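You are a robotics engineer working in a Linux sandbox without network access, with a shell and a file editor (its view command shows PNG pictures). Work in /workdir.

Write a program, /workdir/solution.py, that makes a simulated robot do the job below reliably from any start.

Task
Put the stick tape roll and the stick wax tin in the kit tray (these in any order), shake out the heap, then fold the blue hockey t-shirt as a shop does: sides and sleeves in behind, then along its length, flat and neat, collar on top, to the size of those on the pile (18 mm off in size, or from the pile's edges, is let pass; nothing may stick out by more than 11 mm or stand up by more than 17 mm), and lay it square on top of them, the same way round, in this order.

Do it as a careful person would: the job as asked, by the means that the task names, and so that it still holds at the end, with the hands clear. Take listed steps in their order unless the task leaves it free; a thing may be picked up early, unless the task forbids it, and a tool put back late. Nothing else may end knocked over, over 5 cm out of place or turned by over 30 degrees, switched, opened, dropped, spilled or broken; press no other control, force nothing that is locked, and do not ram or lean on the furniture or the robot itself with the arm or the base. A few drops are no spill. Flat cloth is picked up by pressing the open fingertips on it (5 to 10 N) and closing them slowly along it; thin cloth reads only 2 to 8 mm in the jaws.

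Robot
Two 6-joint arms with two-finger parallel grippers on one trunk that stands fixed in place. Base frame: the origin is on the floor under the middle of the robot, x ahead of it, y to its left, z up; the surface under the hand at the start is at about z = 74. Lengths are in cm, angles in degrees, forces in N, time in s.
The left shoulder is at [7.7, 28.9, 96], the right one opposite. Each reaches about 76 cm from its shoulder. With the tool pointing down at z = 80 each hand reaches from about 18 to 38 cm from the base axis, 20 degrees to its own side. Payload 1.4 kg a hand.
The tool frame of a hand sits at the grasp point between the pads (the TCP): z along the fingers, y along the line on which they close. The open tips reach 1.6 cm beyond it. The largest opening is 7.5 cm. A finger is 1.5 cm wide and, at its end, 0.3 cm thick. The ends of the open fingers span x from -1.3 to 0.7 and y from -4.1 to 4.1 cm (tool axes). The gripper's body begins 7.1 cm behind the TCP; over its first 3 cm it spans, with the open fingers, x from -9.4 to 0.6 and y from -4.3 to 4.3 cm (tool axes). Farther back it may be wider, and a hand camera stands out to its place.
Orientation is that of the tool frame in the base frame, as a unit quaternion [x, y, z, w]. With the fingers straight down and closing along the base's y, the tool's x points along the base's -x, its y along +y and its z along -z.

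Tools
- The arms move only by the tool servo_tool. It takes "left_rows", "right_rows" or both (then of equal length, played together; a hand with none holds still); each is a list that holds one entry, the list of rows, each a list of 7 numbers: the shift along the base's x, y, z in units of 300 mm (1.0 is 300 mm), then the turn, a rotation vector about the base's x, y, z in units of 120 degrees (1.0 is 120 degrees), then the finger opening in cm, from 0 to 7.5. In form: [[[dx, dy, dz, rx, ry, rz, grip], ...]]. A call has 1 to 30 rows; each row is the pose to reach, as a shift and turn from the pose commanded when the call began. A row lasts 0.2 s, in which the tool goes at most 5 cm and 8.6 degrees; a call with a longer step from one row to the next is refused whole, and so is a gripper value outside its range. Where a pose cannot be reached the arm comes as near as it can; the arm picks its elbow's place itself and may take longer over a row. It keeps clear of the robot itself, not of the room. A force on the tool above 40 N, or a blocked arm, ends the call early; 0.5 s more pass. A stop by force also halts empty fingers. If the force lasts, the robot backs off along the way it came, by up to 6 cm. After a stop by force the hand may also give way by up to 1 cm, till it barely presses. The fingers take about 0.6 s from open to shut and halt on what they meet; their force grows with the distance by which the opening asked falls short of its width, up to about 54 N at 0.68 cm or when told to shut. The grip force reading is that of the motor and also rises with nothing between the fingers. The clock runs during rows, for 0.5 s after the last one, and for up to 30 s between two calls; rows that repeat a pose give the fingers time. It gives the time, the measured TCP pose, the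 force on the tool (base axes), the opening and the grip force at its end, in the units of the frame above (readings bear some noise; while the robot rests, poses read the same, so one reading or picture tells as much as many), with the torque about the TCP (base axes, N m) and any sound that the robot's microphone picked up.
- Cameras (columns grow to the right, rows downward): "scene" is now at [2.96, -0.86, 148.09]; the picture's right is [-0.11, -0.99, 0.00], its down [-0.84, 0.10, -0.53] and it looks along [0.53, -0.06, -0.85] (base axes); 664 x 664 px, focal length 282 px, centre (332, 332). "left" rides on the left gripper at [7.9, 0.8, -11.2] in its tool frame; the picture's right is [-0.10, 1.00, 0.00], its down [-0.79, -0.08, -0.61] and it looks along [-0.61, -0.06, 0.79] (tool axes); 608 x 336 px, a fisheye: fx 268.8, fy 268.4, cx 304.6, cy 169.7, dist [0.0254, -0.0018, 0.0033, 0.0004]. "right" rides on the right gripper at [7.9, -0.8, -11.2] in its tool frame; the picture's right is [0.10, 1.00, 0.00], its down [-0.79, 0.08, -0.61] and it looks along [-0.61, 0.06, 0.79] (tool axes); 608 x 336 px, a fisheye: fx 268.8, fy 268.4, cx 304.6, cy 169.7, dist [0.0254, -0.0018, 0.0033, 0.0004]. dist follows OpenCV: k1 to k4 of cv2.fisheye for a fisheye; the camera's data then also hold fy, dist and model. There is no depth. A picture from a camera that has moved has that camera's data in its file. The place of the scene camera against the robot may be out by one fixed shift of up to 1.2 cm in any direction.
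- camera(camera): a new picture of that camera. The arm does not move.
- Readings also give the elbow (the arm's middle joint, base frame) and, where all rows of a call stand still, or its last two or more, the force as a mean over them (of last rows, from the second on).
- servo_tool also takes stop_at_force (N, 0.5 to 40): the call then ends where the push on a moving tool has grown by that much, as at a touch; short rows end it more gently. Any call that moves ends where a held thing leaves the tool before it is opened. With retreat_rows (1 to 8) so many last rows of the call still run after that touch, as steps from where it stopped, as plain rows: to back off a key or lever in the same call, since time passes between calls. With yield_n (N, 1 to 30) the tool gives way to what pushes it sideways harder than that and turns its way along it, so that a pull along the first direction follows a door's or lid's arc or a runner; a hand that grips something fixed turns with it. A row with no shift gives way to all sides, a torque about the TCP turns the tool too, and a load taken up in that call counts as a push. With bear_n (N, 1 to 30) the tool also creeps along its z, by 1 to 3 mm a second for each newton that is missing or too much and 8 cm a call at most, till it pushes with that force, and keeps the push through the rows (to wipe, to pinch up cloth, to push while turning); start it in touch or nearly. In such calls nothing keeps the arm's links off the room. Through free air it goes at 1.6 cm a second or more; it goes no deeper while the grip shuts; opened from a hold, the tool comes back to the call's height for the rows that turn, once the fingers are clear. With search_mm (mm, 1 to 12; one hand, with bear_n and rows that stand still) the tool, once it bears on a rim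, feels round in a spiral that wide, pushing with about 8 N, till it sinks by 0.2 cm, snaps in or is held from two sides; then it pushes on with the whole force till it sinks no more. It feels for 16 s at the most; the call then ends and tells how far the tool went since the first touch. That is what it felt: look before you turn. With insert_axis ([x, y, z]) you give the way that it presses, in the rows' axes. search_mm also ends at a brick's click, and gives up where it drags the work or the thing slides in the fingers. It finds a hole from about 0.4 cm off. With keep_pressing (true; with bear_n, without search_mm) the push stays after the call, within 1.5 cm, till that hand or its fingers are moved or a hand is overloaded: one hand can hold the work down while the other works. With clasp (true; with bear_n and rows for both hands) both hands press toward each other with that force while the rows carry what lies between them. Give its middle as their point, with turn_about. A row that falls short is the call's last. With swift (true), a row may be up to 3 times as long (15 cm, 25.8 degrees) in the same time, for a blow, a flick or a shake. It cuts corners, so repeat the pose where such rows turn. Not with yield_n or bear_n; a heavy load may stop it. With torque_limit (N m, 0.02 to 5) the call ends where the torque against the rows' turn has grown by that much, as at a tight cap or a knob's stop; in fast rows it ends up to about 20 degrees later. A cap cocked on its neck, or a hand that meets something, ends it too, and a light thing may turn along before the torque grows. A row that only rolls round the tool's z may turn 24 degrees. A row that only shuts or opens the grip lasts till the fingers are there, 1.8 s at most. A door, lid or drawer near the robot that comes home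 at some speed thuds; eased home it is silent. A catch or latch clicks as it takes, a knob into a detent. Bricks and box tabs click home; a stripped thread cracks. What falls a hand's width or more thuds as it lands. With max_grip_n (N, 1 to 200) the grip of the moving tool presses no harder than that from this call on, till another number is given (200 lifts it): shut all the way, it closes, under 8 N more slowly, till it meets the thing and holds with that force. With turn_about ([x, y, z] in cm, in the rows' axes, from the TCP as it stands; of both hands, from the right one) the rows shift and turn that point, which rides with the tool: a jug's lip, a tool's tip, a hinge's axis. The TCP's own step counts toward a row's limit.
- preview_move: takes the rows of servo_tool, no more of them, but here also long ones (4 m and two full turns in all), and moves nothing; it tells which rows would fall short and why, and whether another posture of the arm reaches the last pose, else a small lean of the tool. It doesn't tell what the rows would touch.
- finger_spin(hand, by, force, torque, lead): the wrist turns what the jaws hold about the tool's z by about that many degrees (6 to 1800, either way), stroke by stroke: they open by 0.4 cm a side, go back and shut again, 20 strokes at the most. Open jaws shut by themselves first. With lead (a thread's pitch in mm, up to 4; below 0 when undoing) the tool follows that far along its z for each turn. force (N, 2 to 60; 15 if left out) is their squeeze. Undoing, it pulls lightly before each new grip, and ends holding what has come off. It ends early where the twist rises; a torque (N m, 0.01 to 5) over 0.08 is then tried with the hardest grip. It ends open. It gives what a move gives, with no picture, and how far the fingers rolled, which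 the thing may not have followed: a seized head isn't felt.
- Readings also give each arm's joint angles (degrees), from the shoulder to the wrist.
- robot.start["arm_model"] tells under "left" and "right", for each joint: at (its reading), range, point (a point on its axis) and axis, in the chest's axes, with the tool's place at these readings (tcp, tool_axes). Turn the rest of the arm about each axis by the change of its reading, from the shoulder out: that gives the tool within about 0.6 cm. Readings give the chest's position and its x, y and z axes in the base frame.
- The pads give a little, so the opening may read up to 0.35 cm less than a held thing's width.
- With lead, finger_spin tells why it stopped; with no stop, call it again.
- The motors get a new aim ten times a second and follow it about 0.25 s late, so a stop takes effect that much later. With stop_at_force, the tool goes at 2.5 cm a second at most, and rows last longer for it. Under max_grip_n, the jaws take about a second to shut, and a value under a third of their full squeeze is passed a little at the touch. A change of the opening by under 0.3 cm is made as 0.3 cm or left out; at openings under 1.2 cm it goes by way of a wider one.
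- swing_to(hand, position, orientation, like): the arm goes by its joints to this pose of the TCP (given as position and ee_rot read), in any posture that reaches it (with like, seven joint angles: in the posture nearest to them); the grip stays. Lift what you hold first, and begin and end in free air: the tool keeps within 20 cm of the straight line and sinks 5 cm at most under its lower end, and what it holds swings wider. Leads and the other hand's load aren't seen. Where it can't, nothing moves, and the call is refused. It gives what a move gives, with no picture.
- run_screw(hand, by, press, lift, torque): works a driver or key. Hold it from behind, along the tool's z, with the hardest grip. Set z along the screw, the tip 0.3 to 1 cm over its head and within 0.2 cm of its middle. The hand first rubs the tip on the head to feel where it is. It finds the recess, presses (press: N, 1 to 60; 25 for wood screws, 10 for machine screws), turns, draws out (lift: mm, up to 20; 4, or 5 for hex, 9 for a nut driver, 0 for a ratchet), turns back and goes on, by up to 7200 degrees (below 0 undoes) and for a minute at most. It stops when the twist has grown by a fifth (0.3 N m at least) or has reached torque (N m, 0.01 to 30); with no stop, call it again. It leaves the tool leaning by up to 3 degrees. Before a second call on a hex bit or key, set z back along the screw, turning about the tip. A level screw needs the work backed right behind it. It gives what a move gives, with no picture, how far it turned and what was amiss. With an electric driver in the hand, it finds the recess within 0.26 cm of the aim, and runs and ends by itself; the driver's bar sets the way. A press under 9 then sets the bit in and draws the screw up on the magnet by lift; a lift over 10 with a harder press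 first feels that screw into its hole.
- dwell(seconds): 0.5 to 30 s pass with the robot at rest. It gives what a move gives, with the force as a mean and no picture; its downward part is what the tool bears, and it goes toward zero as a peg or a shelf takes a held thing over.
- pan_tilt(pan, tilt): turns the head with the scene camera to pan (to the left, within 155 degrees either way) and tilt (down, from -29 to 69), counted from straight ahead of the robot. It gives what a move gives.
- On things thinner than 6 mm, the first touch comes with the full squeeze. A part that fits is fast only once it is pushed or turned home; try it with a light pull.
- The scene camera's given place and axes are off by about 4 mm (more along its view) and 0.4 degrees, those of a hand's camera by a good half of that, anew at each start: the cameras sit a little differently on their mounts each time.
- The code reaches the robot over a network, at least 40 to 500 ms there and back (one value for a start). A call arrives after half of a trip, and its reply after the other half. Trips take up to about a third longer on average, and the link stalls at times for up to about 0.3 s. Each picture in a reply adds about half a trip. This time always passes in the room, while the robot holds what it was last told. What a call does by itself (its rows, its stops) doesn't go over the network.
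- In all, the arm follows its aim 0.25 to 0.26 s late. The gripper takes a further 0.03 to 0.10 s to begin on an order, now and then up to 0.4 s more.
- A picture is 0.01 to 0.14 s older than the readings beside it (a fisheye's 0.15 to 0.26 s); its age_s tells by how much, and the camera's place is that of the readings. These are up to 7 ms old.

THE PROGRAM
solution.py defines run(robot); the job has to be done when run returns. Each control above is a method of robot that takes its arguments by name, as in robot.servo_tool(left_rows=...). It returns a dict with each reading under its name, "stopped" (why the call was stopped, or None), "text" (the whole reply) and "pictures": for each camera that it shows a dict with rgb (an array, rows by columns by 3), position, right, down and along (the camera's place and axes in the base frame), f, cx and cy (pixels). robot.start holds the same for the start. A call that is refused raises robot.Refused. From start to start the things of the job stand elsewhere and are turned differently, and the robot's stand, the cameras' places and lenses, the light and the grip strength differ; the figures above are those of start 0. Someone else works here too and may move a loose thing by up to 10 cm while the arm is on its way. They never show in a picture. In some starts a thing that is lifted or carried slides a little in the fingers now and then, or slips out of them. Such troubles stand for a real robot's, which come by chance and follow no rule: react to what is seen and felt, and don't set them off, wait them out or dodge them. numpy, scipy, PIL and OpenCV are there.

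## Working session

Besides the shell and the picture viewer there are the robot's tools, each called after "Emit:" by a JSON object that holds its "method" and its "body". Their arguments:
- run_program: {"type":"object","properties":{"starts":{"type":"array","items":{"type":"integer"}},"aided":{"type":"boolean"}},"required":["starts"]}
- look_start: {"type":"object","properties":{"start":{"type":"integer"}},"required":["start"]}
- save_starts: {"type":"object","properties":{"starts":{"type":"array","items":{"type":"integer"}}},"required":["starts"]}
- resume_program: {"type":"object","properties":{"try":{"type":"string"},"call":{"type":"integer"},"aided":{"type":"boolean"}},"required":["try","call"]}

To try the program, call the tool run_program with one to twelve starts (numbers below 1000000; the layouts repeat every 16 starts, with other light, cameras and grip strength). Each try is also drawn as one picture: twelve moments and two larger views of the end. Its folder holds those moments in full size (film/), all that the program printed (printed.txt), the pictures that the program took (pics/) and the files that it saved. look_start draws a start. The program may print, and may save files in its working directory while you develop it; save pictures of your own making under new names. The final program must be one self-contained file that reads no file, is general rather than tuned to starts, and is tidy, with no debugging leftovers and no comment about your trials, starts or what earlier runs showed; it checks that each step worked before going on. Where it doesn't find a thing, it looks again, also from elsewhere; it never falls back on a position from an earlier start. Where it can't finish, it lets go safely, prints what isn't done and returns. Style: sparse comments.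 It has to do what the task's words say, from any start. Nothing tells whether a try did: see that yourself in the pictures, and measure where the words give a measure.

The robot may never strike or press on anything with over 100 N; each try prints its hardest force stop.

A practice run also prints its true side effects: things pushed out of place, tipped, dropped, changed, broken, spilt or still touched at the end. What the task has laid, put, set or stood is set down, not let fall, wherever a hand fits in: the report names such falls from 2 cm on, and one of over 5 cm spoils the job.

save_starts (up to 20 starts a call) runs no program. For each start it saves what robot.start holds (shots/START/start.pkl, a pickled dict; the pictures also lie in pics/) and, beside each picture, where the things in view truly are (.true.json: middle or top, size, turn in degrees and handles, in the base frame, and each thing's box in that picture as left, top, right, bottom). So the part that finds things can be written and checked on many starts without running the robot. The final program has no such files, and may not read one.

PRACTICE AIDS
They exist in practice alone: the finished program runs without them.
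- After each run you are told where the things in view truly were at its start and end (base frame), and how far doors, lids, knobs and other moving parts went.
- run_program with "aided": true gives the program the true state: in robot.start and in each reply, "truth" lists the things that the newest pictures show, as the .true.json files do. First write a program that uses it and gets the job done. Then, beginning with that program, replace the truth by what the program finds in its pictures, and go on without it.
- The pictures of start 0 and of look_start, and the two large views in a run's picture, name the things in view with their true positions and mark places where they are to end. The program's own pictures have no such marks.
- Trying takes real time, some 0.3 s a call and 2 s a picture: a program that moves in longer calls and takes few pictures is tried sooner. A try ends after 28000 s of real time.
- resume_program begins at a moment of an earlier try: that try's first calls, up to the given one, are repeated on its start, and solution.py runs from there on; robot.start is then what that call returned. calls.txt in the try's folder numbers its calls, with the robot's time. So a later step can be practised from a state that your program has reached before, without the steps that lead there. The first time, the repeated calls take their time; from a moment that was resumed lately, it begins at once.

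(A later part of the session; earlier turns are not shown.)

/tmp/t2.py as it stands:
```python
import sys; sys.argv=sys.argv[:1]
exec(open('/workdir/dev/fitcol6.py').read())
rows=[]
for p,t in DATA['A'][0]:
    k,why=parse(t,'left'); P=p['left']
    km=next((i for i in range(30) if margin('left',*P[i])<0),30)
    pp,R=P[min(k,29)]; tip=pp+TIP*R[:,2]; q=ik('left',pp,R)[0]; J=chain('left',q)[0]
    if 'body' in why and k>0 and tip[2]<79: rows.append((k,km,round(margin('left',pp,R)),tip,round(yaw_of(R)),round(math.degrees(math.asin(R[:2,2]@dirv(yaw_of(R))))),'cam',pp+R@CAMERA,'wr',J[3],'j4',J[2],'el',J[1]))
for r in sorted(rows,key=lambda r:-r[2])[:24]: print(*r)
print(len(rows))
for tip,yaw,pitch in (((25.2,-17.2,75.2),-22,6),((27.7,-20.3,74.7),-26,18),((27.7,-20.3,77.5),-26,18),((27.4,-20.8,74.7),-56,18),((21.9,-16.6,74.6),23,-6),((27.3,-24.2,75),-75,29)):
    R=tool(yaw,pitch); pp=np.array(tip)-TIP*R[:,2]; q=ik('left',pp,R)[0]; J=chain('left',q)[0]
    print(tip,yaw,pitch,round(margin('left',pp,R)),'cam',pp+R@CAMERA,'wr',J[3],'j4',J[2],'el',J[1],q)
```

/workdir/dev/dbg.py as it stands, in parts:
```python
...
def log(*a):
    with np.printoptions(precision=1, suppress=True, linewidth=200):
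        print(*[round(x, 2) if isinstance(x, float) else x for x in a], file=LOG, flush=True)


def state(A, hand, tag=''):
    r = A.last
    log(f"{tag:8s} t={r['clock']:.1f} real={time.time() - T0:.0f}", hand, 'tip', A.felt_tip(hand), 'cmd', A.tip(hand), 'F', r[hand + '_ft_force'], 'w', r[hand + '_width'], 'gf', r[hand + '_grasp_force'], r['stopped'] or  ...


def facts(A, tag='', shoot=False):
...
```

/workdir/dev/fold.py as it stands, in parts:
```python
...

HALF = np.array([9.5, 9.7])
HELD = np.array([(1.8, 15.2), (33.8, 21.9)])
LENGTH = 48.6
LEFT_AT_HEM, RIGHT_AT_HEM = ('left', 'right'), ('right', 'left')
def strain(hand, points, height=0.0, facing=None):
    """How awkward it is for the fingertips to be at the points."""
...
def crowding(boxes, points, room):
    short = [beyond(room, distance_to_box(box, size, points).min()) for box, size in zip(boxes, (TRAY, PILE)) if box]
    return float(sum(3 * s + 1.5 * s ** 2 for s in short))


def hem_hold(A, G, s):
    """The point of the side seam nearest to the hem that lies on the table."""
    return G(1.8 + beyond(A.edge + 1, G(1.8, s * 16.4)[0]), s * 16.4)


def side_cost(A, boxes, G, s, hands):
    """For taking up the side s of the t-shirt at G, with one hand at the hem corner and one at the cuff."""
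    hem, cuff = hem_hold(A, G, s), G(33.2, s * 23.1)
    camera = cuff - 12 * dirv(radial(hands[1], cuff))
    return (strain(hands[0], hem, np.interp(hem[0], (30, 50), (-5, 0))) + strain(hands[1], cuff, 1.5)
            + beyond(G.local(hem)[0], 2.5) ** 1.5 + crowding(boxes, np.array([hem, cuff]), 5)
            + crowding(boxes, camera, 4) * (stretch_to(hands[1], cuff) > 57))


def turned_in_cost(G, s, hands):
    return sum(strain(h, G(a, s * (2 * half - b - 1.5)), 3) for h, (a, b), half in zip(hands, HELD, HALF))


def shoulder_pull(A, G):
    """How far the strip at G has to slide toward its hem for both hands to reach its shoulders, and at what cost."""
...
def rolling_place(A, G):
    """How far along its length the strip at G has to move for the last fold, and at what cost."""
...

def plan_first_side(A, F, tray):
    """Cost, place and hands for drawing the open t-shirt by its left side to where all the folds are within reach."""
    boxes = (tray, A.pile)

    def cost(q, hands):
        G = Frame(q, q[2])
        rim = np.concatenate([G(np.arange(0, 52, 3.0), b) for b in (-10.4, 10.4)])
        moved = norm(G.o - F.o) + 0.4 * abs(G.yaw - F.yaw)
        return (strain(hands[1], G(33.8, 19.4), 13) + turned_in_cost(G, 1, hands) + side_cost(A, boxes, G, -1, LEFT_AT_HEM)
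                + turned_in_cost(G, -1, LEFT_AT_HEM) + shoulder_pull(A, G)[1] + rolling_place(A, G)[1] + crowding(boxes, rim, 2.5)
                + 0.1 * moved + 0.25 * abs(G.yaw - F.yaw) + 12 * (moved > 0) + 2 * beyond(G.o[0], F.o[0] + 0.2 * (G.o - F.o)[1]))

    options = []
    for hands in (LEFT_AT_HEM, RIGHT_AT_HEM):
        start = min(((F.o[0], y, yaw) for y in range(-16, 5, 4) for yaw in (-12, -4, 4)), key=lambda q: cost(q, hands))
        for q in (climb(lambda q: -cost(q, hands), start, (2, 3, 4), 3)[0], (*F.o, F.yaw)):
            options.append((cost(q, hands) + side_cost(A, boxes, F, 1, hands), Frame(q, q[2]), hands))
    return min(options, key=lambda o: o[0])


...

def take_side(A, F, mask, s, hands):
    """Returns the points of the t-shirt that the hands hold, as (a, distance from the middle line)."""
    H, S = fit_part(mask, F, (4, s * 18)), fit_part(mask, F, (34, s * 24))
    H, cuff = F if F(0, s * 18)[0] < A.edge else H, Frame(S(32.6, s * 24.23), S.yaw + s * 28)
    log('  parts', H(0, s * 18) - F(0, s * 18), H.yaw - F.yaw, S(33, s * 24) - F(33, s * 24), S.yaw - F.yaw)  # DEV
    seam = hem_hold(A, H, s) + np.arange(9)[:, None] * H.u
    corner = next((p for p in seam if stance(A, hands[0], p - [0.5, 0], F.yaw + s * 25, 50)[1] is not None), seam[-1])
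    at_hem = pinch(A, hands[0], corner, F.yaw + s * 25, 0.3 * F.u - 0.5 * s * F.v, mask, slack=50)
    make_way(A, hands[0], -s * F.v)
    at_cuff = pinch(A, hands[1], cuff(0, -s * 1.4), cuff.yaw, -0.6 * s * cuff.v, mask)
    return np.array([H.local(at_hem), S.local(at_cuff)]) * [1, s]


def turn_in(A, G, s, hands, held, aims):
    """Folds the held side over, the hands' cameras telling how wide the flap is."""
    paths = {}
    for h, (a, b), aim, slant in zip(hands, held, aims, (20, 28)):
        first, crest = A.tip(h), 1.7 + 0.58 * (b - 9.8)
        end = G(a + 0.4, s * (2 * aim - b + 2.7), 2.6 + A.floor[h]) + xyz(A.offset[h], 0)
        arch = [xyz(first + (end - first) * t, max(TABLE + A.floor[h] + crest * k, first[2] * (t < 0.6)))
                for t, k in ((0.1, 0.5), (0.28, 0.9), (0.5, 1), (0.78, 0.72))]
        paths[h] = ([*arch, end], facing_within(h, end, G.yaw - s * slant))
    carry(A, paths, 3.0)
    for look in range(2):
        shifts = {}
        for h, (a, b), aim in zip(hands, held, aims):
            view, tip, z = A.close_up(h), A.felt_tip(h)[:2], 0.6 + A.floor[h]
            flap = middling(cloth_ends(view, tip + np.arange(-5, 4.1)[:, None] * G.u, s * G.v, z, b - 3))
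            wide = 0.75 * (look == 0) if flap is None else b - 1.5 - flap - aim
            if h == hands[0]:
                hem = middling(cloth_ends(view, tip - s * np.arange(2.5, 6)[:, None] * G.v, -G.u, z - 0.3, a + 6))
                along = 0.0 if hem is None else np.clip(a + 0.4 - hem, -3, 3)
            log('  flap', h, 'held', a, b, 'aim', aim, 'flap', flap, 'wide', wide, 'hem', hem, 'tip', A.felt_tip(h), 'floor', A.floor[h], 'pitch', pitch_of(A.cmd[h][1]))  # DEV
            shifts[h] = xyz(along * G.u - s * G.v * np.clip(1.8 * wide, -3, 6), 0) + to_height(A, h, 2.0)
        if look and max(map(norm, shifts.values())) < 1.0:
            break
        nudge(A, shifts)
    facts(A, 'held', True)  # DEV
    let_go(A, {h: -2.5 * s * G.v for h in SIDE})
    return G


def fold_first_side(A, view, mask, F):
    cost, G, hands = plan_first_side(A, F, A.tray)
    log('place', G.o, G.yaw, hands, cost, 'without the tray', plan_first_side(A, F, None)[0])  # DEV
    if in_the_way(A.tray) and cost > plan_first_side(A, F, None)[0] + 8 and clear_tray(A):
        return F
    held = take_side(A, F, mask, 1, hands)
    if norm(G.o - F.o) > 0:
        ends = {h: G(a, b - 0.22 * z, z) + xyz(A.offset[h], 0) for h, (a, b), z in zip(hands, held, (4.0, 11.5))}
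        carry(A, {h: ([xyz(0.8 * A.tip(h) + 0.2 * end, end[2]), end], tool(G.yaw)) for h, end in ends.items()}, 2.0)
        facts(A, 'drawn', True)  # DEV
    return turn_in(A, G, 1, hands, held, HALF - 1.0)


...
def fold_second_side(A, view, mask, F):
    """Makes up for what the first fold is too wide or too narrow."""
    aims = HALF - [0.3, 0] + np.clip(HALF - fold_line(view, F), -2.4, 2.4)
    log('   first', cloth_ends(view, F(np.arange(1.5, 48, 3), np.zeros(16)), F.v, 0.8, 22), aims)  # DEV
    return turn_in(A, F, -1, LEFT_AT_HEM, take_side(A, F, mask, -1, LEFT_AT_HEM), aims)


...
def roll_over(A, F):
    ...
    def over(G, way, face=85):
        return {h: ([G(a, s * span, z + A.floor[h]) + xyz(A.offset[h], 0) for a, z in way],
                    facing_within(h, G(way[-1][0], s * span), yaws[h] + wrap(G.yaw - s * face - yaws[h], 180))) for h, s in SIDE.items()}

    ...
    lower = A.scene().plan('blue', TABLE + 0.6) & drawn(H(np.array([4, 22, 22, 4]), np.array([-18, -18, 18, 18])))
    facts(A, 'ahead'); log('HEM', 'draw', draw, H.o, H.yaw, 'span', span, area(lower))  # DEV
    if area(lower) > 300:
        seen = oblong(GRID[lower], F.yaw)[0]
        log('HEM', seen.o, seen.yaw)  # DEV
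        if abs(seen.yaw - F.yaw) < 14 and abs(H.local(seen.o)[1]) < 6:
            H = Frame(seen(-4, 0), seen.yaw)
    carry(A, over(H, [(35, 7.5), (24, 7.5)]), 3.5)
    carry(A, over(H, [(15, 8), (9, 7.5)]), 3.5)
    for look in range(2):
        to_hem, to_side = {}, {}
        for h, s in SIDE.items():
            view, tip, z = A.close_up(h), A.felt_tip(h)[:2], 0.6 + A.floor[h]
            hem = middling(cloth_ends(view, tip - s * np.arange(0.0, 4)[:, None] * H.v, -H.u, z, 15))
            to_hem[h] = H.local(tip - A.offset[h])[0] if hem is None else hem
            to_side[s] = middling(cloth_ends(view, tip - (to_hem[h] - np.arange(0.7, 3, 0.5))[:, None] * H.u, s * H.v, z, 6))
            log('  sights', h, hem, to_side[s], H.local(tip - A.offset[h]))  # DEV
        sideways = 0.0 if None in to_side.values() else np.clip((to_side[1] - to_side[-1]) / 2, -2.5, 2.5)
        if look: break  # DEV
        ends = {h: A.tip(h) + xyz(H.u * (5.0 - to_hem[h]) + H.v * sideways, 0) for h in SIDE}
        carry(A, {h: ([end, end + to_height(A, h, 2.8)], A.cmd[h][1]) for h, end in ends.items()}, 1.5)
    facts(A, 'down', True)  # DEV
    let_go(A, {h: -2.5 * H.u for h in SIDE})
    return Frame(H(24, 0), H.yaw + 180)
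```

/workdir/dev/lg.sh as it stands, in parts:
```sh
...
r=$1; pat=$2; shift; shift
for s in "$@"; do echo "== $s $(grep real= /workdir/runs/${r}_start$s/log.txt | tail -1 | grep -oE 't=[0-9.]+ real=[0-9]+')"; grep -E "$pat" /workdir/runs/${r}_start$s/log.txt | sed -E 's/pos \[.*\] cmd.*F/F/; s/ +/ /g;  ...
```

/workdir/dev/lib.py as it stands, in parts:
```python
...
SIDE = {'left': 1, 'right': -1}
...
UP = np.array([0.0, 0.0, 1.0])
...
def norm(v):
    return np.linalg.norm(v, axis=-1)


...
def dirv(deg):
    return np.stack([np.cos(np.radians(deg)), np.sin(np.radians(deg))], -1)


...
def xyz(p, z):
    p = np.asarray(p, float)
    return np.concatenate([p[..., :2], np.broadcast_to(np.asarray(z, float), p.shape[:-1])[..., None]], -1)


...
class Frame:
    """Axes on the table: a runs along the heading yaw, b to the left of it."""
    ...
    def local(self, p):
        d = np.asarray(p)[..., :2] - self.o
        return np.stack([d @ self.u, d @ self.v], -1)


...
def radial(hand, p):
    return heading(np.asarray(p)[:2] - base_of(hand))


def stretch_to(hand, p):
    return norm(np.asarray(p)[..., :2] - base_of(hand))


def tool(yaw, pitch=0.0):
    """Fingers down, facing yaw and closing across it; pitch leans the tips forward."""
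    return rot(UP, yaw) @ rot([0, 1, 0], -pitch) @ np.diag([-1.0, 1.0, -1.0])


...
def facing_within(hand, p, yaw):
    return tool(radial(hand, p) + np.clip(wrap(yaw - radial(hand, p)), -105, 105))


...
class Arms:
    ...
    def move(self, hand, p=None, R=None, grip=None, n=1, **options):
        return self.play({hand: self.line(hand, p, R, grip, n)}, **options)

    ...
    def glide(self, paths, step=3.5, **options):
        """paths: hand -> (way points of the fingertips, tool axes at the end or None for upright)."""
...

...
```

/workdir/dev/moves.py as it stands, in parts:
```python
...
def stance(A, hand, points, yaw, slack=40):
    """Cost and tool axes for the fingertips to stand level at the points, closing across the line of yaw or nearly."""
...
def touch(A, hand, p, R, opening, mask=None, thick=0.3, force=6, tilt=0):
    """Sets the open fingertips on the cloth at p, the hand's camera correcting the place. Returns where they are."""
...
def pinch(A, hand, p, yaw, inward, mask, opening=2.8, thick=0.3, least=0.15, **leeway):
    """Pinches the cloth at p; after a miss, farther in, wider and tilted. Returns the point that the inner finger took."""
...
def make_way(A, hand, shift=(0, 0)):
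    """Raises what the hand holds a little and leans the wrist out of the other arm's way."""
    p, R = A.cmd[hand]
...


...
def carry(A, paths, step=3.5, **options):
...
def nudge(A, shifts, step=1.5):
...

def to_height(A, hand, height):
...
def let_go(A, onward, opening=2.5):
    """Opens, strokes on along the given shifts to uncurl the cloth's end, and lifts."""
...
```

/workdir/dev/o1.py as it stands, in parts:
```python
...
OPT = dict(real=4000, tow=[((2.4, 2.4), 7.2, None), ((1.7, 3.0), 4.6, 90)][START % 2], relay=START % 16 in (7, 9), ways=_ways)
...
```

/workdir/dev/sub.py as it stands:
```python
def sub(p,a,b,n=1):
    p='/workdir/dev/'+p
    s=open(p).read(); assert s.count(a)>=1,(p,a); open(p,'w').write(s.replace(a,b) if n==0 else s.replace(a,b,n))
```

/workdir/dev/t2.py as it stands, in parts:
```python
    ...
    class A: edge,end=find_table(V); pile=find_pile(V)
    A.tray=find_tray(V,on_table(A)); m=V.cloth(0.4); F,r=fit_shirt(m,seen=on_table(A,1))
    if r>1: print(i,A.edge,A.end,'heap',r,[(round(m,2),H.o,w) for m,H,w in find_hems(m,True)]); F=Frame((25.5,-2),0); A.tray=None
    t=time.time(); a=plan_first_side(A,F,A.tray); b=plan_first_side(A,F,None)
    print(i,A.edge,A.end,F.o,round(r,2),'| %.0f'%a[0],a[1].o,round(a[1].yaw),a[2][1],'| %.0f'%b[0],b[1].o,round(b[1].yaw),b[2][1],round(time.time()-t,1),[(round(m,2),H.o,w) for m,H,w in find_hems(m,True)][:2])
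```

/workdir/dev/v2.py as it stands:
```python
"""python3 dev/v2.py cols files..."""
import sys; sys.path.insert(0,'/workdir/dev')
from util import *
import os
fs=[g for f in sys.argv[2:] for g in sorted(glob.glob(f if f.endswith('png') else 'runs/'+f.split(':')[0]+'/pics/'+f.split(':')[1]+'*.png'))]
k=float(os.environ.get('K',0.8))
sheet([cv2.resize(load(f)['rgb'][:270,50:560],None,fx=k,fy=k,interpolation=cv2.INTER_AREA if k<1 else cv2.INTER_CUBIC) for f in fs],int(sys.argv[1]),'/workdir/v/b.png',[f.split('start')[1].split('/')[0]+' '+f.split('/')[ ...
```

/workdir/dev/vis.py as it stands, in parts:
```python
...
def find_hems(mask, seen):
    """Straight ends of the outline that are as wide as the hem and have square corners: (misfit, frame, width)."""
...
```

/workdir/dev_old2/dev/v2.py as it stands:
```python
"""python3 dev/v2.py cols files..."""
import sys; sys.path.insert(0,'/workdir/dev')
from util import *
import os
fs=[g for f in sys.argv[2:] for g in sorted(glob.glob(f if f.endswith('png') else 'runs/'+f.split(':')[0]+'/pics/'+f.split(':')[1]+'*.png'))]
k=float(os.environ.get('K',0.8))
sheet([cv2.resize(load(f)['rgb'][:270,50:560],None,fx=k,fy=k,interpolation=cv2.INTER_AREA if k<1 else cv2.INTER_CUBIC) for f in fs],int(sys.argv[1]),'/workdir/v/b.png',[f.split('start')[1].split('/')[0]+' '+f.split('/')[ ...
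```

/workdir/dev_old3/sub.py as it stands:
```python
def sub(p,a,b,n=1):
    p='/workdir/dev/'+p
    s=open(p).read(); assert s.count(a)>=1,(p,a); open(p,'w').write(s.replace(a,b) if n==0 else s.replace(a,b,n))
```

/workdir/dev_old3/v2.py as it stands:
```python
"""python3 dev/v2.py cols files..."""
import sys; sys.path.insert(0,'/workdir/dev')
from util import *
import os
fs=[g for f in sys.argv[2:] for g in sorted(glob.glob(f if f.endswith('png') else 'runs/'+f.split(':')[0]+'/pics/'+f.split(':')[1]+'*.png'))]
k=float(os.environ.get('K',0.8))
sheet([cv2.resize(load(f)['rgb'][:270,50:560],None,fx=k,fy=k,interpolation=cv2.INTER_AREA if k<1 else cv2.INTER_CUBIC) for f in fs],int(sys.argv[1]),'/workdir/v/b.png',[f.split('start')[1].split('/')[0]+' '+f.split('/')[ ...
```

```bash
cd /workdir; cp -r dev dev_old4; cd dev; cat > /tmp/e.py <<'EOF'
from sub import sub
sub('fold.py','''HALF = np.array([9.5, 9.7])
HELD = np.array([(1.8, 15.2), (33.8, 21.9)])''','''HALF = np.array([9.3, 9.3])
HELD = np.array([(1.8, 15.2), (37.4, 23.9)])''')
sub('fold.py','''def side_cost(A, boxes, G, s, hands):
    """For taking up the side s of the t-shirt at G, with one hand at the hem corner and one at the cuff."""
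    hem, cuff = hem_hold(A, G, s), G(33.2, s * 23.1)
    camera = cuff - 12 * dirv(radial(hands[1], cuff))
    return (strain(hands[0], hem, np.interp(hem[0], (30, 50), (-5, 0))) + strain(hands[1], cuff, 1.5)
''','''def cuff_holds(G, s):
    """Points along the cuff, from the sleeve's tip back."""
    back = np.arange(9.0)
    return G(37.8 - 0.88 * back, s * (25.2 - 0.45 * back))


def side_cost(A, boxes, G, s, hands):
    """For taking up the side s of the t-shirt at G, with one hand at the hem corner and one at the cuff."""
    at_cuff, cuff = min(((strain(hands[1], p, 2.5) + 6 * i, p) for i, p in enumerate(cuff_holds(G, s)[::2])), key=lambda o: o[0])
    hem, camera = hem_hold(A, G, s), cuff - 12 * dirv(radial(hands[1], cuff))
    return (strain(hands[0], hem, np.interp(hem[0], (23, 30, 50), (-8, -5, 0))) + at_cuff
''')
sub('fold.py','''    return sum(strain(h, G(a, s * (2 * half - b - 1.5)), 3) for''','''    return sum(strain(h, G(a, s * (2 * half - b - 1.0)), 5) for''')
sub('fold.py','''def plan_first_side(A, F, tray):''','''def plan_second_side(A, F, boxes):
    """Cost and place for turning in the right side, once it is held, and for the fold after that."""
    def cost(G, drawn_by):
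        rim = np.concatenate([G(np.arange(0, 52, 3.0), b) for b in (-10.4, 10.4)])
        return (turned_in_cost(G, -1, LEFT_AT_HEM) + shoulder_pull(A, G)[1] + rolling_place(A, G)[1] + crowding(boxes, rim, 2.5)
                + 0.5 * drawn_by + 5 * (drawn_by > 0))

    return min(((cost(G, d), G) for d in (0, 5, 10) for G in [Frame(F(0, -d), F.yaw)]), key=lambda o: o[0])


def plan_first_side(A, F, tray):''')
sub('fold.py','''        return (strain(hands[1], G(33.8, 19.4), 13) + turned_in_cost(G, 1, hands) + side_cost(A, boxes, G, -1, LEFT_AT_HEM)
                + turned_in_cost(G, -1, LEFT_AT_HEM) + shoulder_pull(A, G)[1] + rolling_place(A, G)[1] + crowding(boxes, rim, 2.5)
''','''        return (strain(hands[1], G(37.4, 21.4), 15) + turned_in_cost(G, 1, hands) + side_cost(A, boxes, G, -1, LEFT_AT_HEM)
                + plan_second_side(A, G, boxes)[0] + crowding(boxes, rim, 2.5)
''')
sub('fold.py','''for y in range(-16, 5, 4) for yaw in (-12, -4, 4))''','''for y in range(-10, 9, 6) for yaw in (-10, 2))''')
sub('fold.py','''    H, cuff = F if F(0, s * 18)[0] < A.edge else H, Frame(S(32.6, s * 24.23), S.yaw + s * 28)
''','''    H = F if F(0, s * 18)[0] < A.edge else H
''')
sub('fold.py','''    seam = hem_hold(A, H, s) + np.arange(9)[:, None] * H.u
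    corner = next((p for p in seam if stance(A, hands[0], p - [0.5, 0], F.yaw + s * 25, 50)[1] is not None), seam[-1])
    at_hem = pinch(A, hands[0], corner, F.yaw + s * 25, 0.3 * F.u - 0.5 * s * F.v, mask, slack=50)
    make_way(A, hands[0], -s * F.v)
    at_cuff = pinch(A, hands[1], cuff(0, -s * 1.4), cuff.yaw, -0.6 * s * cuff.v, mask)
    return np.array([H.local(at_hem), S.local(at_cuff)]) * [1, s]
''','''    seam = hem_hold(A, H, s) + np.arange(9)[:, None] * H.u
    corner = first_in_reach(A, hands[0], seam, F.yaw + s * 25, 50)
    at_hem = pinch(A, hands[0], corner, F.yaw + s * 25, 0.3 * F.u - 0.5 * s * F.v, mask, slack=50)
    make_way(A, hands[0], -s * F.v)
    cuff = first_in_reach(A, hands[1], cuff_holds(S, s), S.yaw + s * 10, 40)
    at_cuff = pinch(A, hands[1], cuff, S.yaw + s * 10, -0.4 * S.u - 0.5 * s * S.v, mask)
    return np.array([H.local(at_hem), S.local(at_cuff)]) * [1, s]


def draw_side(A, G, s, hands, held, heights):
    """Draws the t-shirt to G by the held side."""
    ends = {h: G(a, s * (b - 0.22 * z), z) + xyz(A.offset[h], 0) for h, (a, b), z in zip(hands, held, heights)}
    carry(A, {h: ([xyz(0.8 * A.tip(h) + 0.2 * end, end[2]), end], tool(G.yaw)) for h, end in ends.items()}, 2.0)
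    facts(A, 'drawn', True)  # DEV
''')
sub('fold.py','''def take_side(A, F, mask, s, hands):''','''def first_in_reach(A, hand, points, yaw, slack):
    return next((p for p in points if all(stance(A, hand, p + [d, 0], yaw, slack)[1] is not None for d in (-0.5, 0.5))), points[-1])


def take_side(A, F, mask, s, hands):''')
sub('fold.py','''    for h, (a, b), aim, slant in zip(hands, held, aims, (20, 28)):
        first, crest = A.tip(h), 1.7 + 0.58 * (b - 9.8)
        end = G(a + 0.4, s * (2 * aim - b + 2.7), 2.6''','''    for h, (a, b), aim, short in zip(hands, held, aims, (3.4, 2.7)):
        first, crest = A.tip(h), 1.7 + 0.58 * (b - 9.8)
        end = G(a + 0.4, s * (2 * aim - b + short), 2.6''')
sub('fold.py','facing_within(h, end, G.yaw - s * slant))','facing_within(h, end, G.yaw - s * 22))')
sub('fold.py','np.clip(1.8 * wide, -3, 6)','np.clip(1.8 * wide, -1.2, 6)')
sub('fold.py','''        ends = {h: G(a, b - 0.22 * z, z) + xyz(A.offset[h], 0) for h, (a, b), z in zip(hands, held, (4.0, 11.5))}
        carry(A, {h: ([xyz(0.8 * A.tip(h) + 0.2 * end, end[2]), end], tool(G.yaw)) for h, end in ends.items()}, 2.0)
        facts(A, 'drawn', True)  # DEV
    return turn_in(A, G, 1, hands, held, HALF - 1.0)''','''        draw_side(A, G, 1, hands, held, (4.0, 11.5))
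    return turn_in(A, G, 1, hands, held, HALF - 0.3)''')
sub('fold.py','''    return turn_in(A, F, -1, LEFT_AT_HEM, take_side(A, F, mask, -1, LEFT_AT_HEM), aims)''','''    G, held = plan_second_side(A, F, (A.tray, A.pile))[1], take_side(A, F, mask, -1, LEFT_AT_HEM)
    log('place 2', G.o, F.o)  # DEV
    if norm(G.o - F.o) > 0:
        draw_side(A, G, -1, LEFT_AT_HEM, held, (3.0, 5.0))
    return turn_in(A, G, -1, LEFT_AT_HEM, held, aims)''')
sub('fold.py','''    carry(A, over(H, [(15, 8), (9, 7.5)]), 3.5)''','''    carry(A, over(H, [(16, 8), (11, 7.5)]), 3.5)''')
sub('fold.py','-H.u, z, 15))','-H.u, z, 17))')
sub('fold.py','H.u * (5.0 - to_hem[h])','H.u * (7.0 - to_hem[h])')
sub('fold.py','to_height(A, h, 2.8)], A.cmd[h][1])','to_height(A, h, OPT.get(\'low\', 2.5))], A.cmd[h][1])')
sub('fold.py','''    let_go(A, {h: -2.5 * H.u for h in SIDE})
    return Frame(H(24, 0), H.yaw + 180)''','''    let_go(A, {h: -6.0 * H.u - 1.5 * s * H.v for h, s in SIDE.items()})
    return Frame(H(24, 0), H.yaw + 180)


def smooth_collar(A, view, mask, F):
    """Strokes the collar's end forward where it has curled back over the print."""
    start, end = F(10, 0), F(25, 0)
    options = {h: stance(A, h, [start, F(21, 0)], F.yaw, 30) for h in SIDE}
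    hand = min(options, key=lambda h: options[h][0])
    touch(A, hand, start, options[hand][1], 7.0, force=3)
    nudge(A, {hand: to_height(A, hand, 4.0)}, check=False)
    nudge(A, {hand: to_height(A, hand, 2.3)}, check=False)
    state(A, hand, 'stroke')  # DEV
    tip = A.tip(hand)
    A.glide({hand: ([tip + xyz(end - start, 0), tip + xyz(end - start, 5)], A.cmd[hand][1])}, 2.0)
    return F''')
EOF
python3 /tmp/e.py; grep -n "nudge(" *.py | grep -v '^e[0-9]'
```

```text
fold.py:123:        nudge(A, shifts)
heap.py:122:            nudge(A, {h: shift for h in SIDE}, 2.5)
moves.py:133:def nudge(A, shifts, step=1.5):
tow.py:93:        nudge(A, {'right': xyz(shift * min(1, 4 / norm(shift)), 0)})Traceback (most recent call last):
  File "/tmp/e.py", line 1, in <module>
    from sub import sub
ModuleNotFoundError: No module named 'sub'
```

```bash
cd /workdir/dev; python3 - <<'EOF'
s=open('/tmp/e.py').read()
a=s.index("    touch(A, hand, start, options[hand][1], 7.0, force=3)")
b=s.index("    return F''')",a)
s=s[:a]+'''    touch(A, hand, start, options[hand][1], 7.0, force=3)
    A.move(hand, A.cmd[hand][0] + 4.5 * UP, n=3)
    low, stroke = A.tip(hand) + to_height(A, hand, 2.0), xyz(end - start, 0)
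    A.glide({hand: ([low, low + stroke, low + stroke + 5 * UP], A.cmd[hand][1])}, 2.0)
'''+s[b:]
s=s.replace("start, end = F(10, 0), F(25, 0)","start, end = F(8, 0), F(24, 0)")
open('/tmp/e.py','w').write(s)
EOF
PYTHONPATH=. python3 /tmp/e.py; cd ..; sed -i 's/; F=Frame((25.5,-2),0); A.tray=None/; F=Frame((max(A.edge-1.5,24.5),-2),0); A.tray=None/' dev/t2.py; python3 - <<'EOF'
s=open('/workdir/dev/t2.py').read()
a=s.index("    print(i,A.edge,A.end,F.o")
s=s[:a]+'''    print(i,A.edge,F.o,'| %.0f'%a[0],a[1].o,round(a[1].yaw),a[2][1],'tip %.1f'%stretch_to(a[2][1],cuff_holds(F,1)[0]),'| %.0f'%b[0],b[1].o,round(b[1].yaw),b[2][1],'tip %.1f'%stretch_to(b[2][1],cuff_holds(F,1)[0]),'2nd',plan_second_side(A,b[1],(None,A.pile))[1].o,round(time.time()-t,1))
'''
s=s.replace("print(i,A.edge,A.end,'heap',r,[(round(m,2),H.o,w) for m,H,w in find_hems(m,True)]); ","")
open('/workdir/dev/t2.py','w').write(s)
EOF
timeout 550 python3 dev/t2.py
```

```text
0 29.0 [27.5 -2. ] | 41 [23.5  0.5] 8 left tip 59.7 | 41 [23.5  0.5] 8 left tip 59.7 2nd [24.9 -9.4] 2.0
1 24.0 [ 27.1 -28.6] | 61 [26.1 -1.8] -16 right tip 64.6 | 31 [21.6 -1. ] 0 right tip 64.6 2nd [21.6 -1. ] 2.5
2 19.25 [ 22.6 -17.7] | 41 [25.1 -1. ] -8 right tip 66.1 | 23 [21.6  0.5] 2 left tip 58.9 2nd [21.6  0.5] 2.0
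3 23.75 [ 28.5 -22.8] | 59 [26. -4.] -7 right tip 68.5 | 42 [21.5 -1. ] -1 right tip 68.5 2nd [21.5 -1. ] 2.4
4 23.5 [ 25.9 -17. ] | 45 [22.4 -0.2] -5 right tip 69.2 | 26 [20.4 -0.2] 1 left tip 63.1 2nd [20.4 -0.2] 2.1
5 29.25 [27.8 -2. ] | 44 [24.2  4.2] 4 left tip 59.9 | 44 [24.2  4.2] 4 left tip 59.9 2nd [24.9 -5.7] 2.1
6 28.25 [26.8 -2. ] | 36 [22.2 -1. ] 6 left tip 58.9 | 36 [22.2 -1. ] 6 left tip 58.9 2nd [22.8 -6. ] 2.0
7 24.5 [ 26.8 -11.5] | 24 [20.3 -1. ] 2 left tip 62.2 | 25 [20.3 -0.2] 1 left tip 62.2 2nd [20.3 -0.2] 2.2
8 28.0 [26.5 -2. ] | 38 [24.  5.] 3 left tip 58.7 | 38 [24.  5.] 3 left tip 58.7 2nd [24.5 -5. ] 2.1
9 23.5 [ 25.9 -15. ] | 27 [20.4 -0.2] 1 left tip 63.4 | 27 [20.4 -0.2] 1 left tip 63.4 2nd [20.4 -0.2] 1.8
10 23.25 [24.5 -2. ] | 18 [20.5  0.5] 0 left tip 56.7 | 18 [20.5  0.5] 0 left tip 56.7 2nd [20.5  0.5] 2.2
11 23.5 [ 25.3 -21.3] | 39 [22.3  0.5] -7 right tip 66.4 | 29 [20.3 -0.2] 1 left tip 63.7 2nd [20.3 -0.2] 2.3
12 23.0 [ 25.9 -16.7] | 91 [26.9 -5.5] -7 right tip 69.3 | 25 [20.4  1.2] -2 left tip 62.8 2nd [20.4  1.2] 2.1
13 27.75 [26.2 -2. ] | 35 [23.8  2. ] 6 left tip 58.4 | 35 [23.8  2. ] 6 left tip 58.4 2nd [24.8 -7.9] 2.0
14 28.25 [26.8 -2. ] | 36 [22.2 -1. ] 6 left tip 58.9 | 36 [22.2 -1. ] 6 left tip 58.9 2nd [22.8 -6. ] 2.1
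15 19.0 [ 18.9 -32.1] | 62 [19.9  8. ] 4 left tip 64.2 | 34 [22.4 -1. ] 0 right tip 56.0 2nd [22.4 -1. ] 1.9
```

```bash
cd /workdir; awk '/MARK fold_second/{f=1} f' runs/022_start2/log.txt | head -48 | sed -E 's/ +/ /g; s/real=[0-9]+//' | cut -c1-170; grep place runs/022_start2/log.txt
```

```text
MARK fold_second_side 92
 first [ 9.4 9.5 9.6 9.2 9.1 8.8 8.7 8.6 8.6 8.2 8.8 9.4 10.1 10.6 11. 7.5] [9.2 9.7]
 parts [0.5 0. ] -0.5 [ 0.2 -0.1] 0.0
 outline left at [ 27.2 -18.6] was [ 0.5 -0.9] now [ 0.7 -4.1] misfit 0.06 pitch 18.0 yaw -68.25
 outline left at [ 27.2 -18.6] was [ 0.5 -3.6] now [-0.1 -2.9] misfit 0.09 pitch 22.0 yaw -68.25
touch t=122.2  left tip [ 27.7 -21.6 75.6] cmd [ 27.7 -21.7 75.6] F [0.6, -0.9, 9.6] w 2.75 gf 0.2 
 miss [-0.5 -0. ] along, across [-0.2 -0.5]
shut t=125.8  left tip [ 28. -22.1 75.7] cmd [ 28. -22.1 75.7] F [0.0, -1.1, 8.3] w 0.0 gf 33.0 
MISS0 t=125.8  left tip [ 28. -22.1 75.7] cmd [ 28. -22.1 75.7] F [0.0, -1.1, 8.3] w 0.0 gf 33.0 
 outline left at [ 27.6 -18.1] was [-0.1 -3.1] now [-0.8 -3.2] misfit 0.23 pitch 24.0 yaw -68.25
 outline left at [ 27.6 -18.1] was [-0.8 -3.3] now [-0.2 -3.8] misfit 0.1 pitch 23.9 yaw -69.31
touch t=130.7  left tip [ 26.4 -21.5 75.8] cmd [ 26.4 -21.5 75.9] F [-2.5, 5.7, 9.3] w 3.17 gf 0.0 
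 miss [ 0.9 -0.2] along, across [0.6 0.8]
 outline left at [ 27.6 -18.1] was [-0.3 -3.7] now [-0.3 -4.2] misfit 0.13 pitch 23.9 yaw -69.31
touch t=133.8  left tip [ 27.8 -21.7 75.8] cmd [ 27.8 -21.7 75.9] F [-1.5, 4.4, 9.1] w 3.15 gf 0.0 
 miss [-0.6 -0.5] along, across [ 0.3 -0.7]
shut t=137.2  left tip [ 28. -22. 75.7] cmd [ 28. -22. 75.7] F [-1.1, 1.0, 12.6] w 0.0 gf 41.3 
MISS5 t=137.2  left tip [ 28. -22. 75.7] cmd [ 28. -22. 75.7] F [-1.1, 1.0, 12.6] w 0.0 gf 41.3 
 outline left at [ 27.9 -17.6] was [-0.3 -4.1] now [-0.9 -4.5] misfit 0.1 pitch 24.0 yaw -68.25
 outline left at [ 27.9 -17.6] was [-0.9 -4.5] now [-0.1 -4.4] misfit 0.09 pitch 23.9 yaw -67.19
touch t=142.4  left tip [ 26.6 -21.8 75.8] cmd [ 26.6 -21.8 75.8] F [-1.9, 4.4, 8.5] w 3.55 gf 0.1 
 miss [ 1.1 -0.2] along, across [0.6 1. ]
 outline left at [ 27.9 -17.6] was [-0.1 -4.4] now [ 0.2 -4.8] misfit 0.11 pitch 23.9 yaw -67.19
touch t=145.5  left tip [ 27.8 -22.1 75.7] cmd [ 27.8 -22.1 75.7] F [-1.9, 3.4, 8.7] w 3.55 gf 0.1 
 miss [ 0.2 -0.2] along, across [0.3 0.1]
shut t=148.6  left tip [ 28.1 -22.5 75.6] cmd [ 28.1 -22.5 75.6] F [0.6, 1.6, 9.0] w 0.0 gf 40.9 
MISS-5 t=148.6  left tip [ 28.1 -22.5 75.6] cmd [ 28.1 -22.5 75.6] F [0.6, 1.6, 9.0] w 0.0 gf 40.9 
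 outline left at [ 28.2 -17.1] was [ 0.1 -4.7] now [ 0.3 -4.5] misfit 0.25 pitch 24.0 yaw -68.25
 outline left at [ 28.2 -17.1] was [ 0.3 -4.5] now [ 0.5 -5.8] misfit 0.28 pitch 24.0 yaw -68.25
touch t=154.8  left tip [ 28.6 -21.2 75.6] cmd [ 28.6 -21.2 75.6] F [-3.2, 5.6, 10.1] w 4.0 gf 0.1 
 miss [ 0. -1.5] along, across [ 1.4 -0.5]
 outline left at [ 28.2 -17.1] was [ 0.4 -5.6] now [ 0.8 -6.6] misfit 0.23 pitch 24.0 yaw -68.25
shut t=165.8  left tip [ 29.6 -23.6 75.6] cmd [ 29.6 -23.6 75.6] F [-2.4, 5.4, 11.0] w 0.35 gf 13.2 
wait t=167.0  left tip [ 29.6 -23.6 75.6] cmd [ 29.6 -23.6 75.6] F [-1.9, 5.2, 11.4] w 0.35 gf 12.9 
wait t=168.3  left tip [ 29.6 -23.6 75.8] cmd [ 29.6 -23.6 76.1] F [-1.2, 4.4, 6.5] w 0.35 gf 12.6 
wait t=169.5  left tip [ 29.5 -23.5 75.8] cmd [ 29.6 -23.6 76.6] F [-1.1, 4.1, 1.0] w 0.33 gf 12.5 
closed t=169.5  left tip [ 29.5 -23.5 75.8] cmd [ 29.6 -23.6 76.6] F [-1.1, 4.1, 1.0] w 0.33 gf 12.5 
 outline right at [ 55. -26.8] was [-0.3 0.8] now [-0.4 -1.4] misfit 0.13 pitch 6.0 yaw -31.25
 outline right at [ 55. -26.8] was [-0.4 -1.4] now [-0.5 -1.7] misfit 0.14 pitch 6.0 yaw -31.25
touch t=178.1  right tip [ 54.7 -28.1 74.1] cmd [ 54.7 -28.1 74.1] F [-1.9, 0.0, 8.6] w 2.77 gf 0.5 
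 miss [-0.3 -0.5] along, across [ 0. -0.5]
shut t=180.7  right tip [ 54.7 -28. 74.1] cmd [ 54.7 -28.1 74.1] F [0.1, -0.6, 7.7] w 0.28 gf 47.6 
closed t=180.7  right tip [ 54.7 -28. 74.1] cmd [ 54.7 -28.1 74.1] F [0.1, -0.6, 7.7] w 0.28 gf 47.6 
 flap left held 7.49 14.03 aim 9.2 flap 4.85 wide -1.52 hem 8.7 tip [ 30.4 -12.1 76.6] floor 1.2 pitch -3.44
 flap right held 34.15 21.26 aim 9.7 flap 9.9 wide 0.16 hem 8.7 tip [56.7 -5.5 76.1] floor -0.08 pitch 24.58
 flap left held 7.49 14.03 aim 9.2 flap 3.85 wide -0.52 hem 7.85 tip [ 29.7 -14.5 77.3] floor 1.2 pitch -4.56
 flap right held 34.15 21.26 aim 9.7 flap 9.9 wide 0.16 hem 7.85 tip [56.5 -5.2 75.7] floor -0.08 pitch 25.9
 PTS held t=187 hR(33.7,-16.6,74.8) hL(23.8,-0.8,75.9) sL(59.6,-2.0,75.8) sR(62.1,-5.6,78.5) nk(68.4,-5.6,74.2) top 78.5
place [23.6 -3.2] 1.0 ('left', 'right') 21.15 without the tray 17.8
```

```bash
cd /workdir; ls runs/022_start2/pics/*left.png | sed 's/.*pics.//' | tr '\n' ' '; F=$(ls runs/022_start2/pics/*left.png | awk -F/ '{n=substr($4,1,3)+0; if (n>95 && n<150) print}' | head -14); K=0.7 python3 dev/v2.py 4 $F
```

```text
000_left.png 017_left.png 021_left.png 029_left.png 033_left.png 051_left.png 055_left.png 073_left.png 076_left.png 095_left.png 098_left.png 108_left.png 111_left.png 116_left.png 119_left.png 123_left.png 127_left.png 131_left.png 134_left.png 139_left.png 142_left.png 146_left.png 163_left.png 166_left.png 182_left.png 185_left.png 188_left.png 208_left.png 211_left.png 
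```

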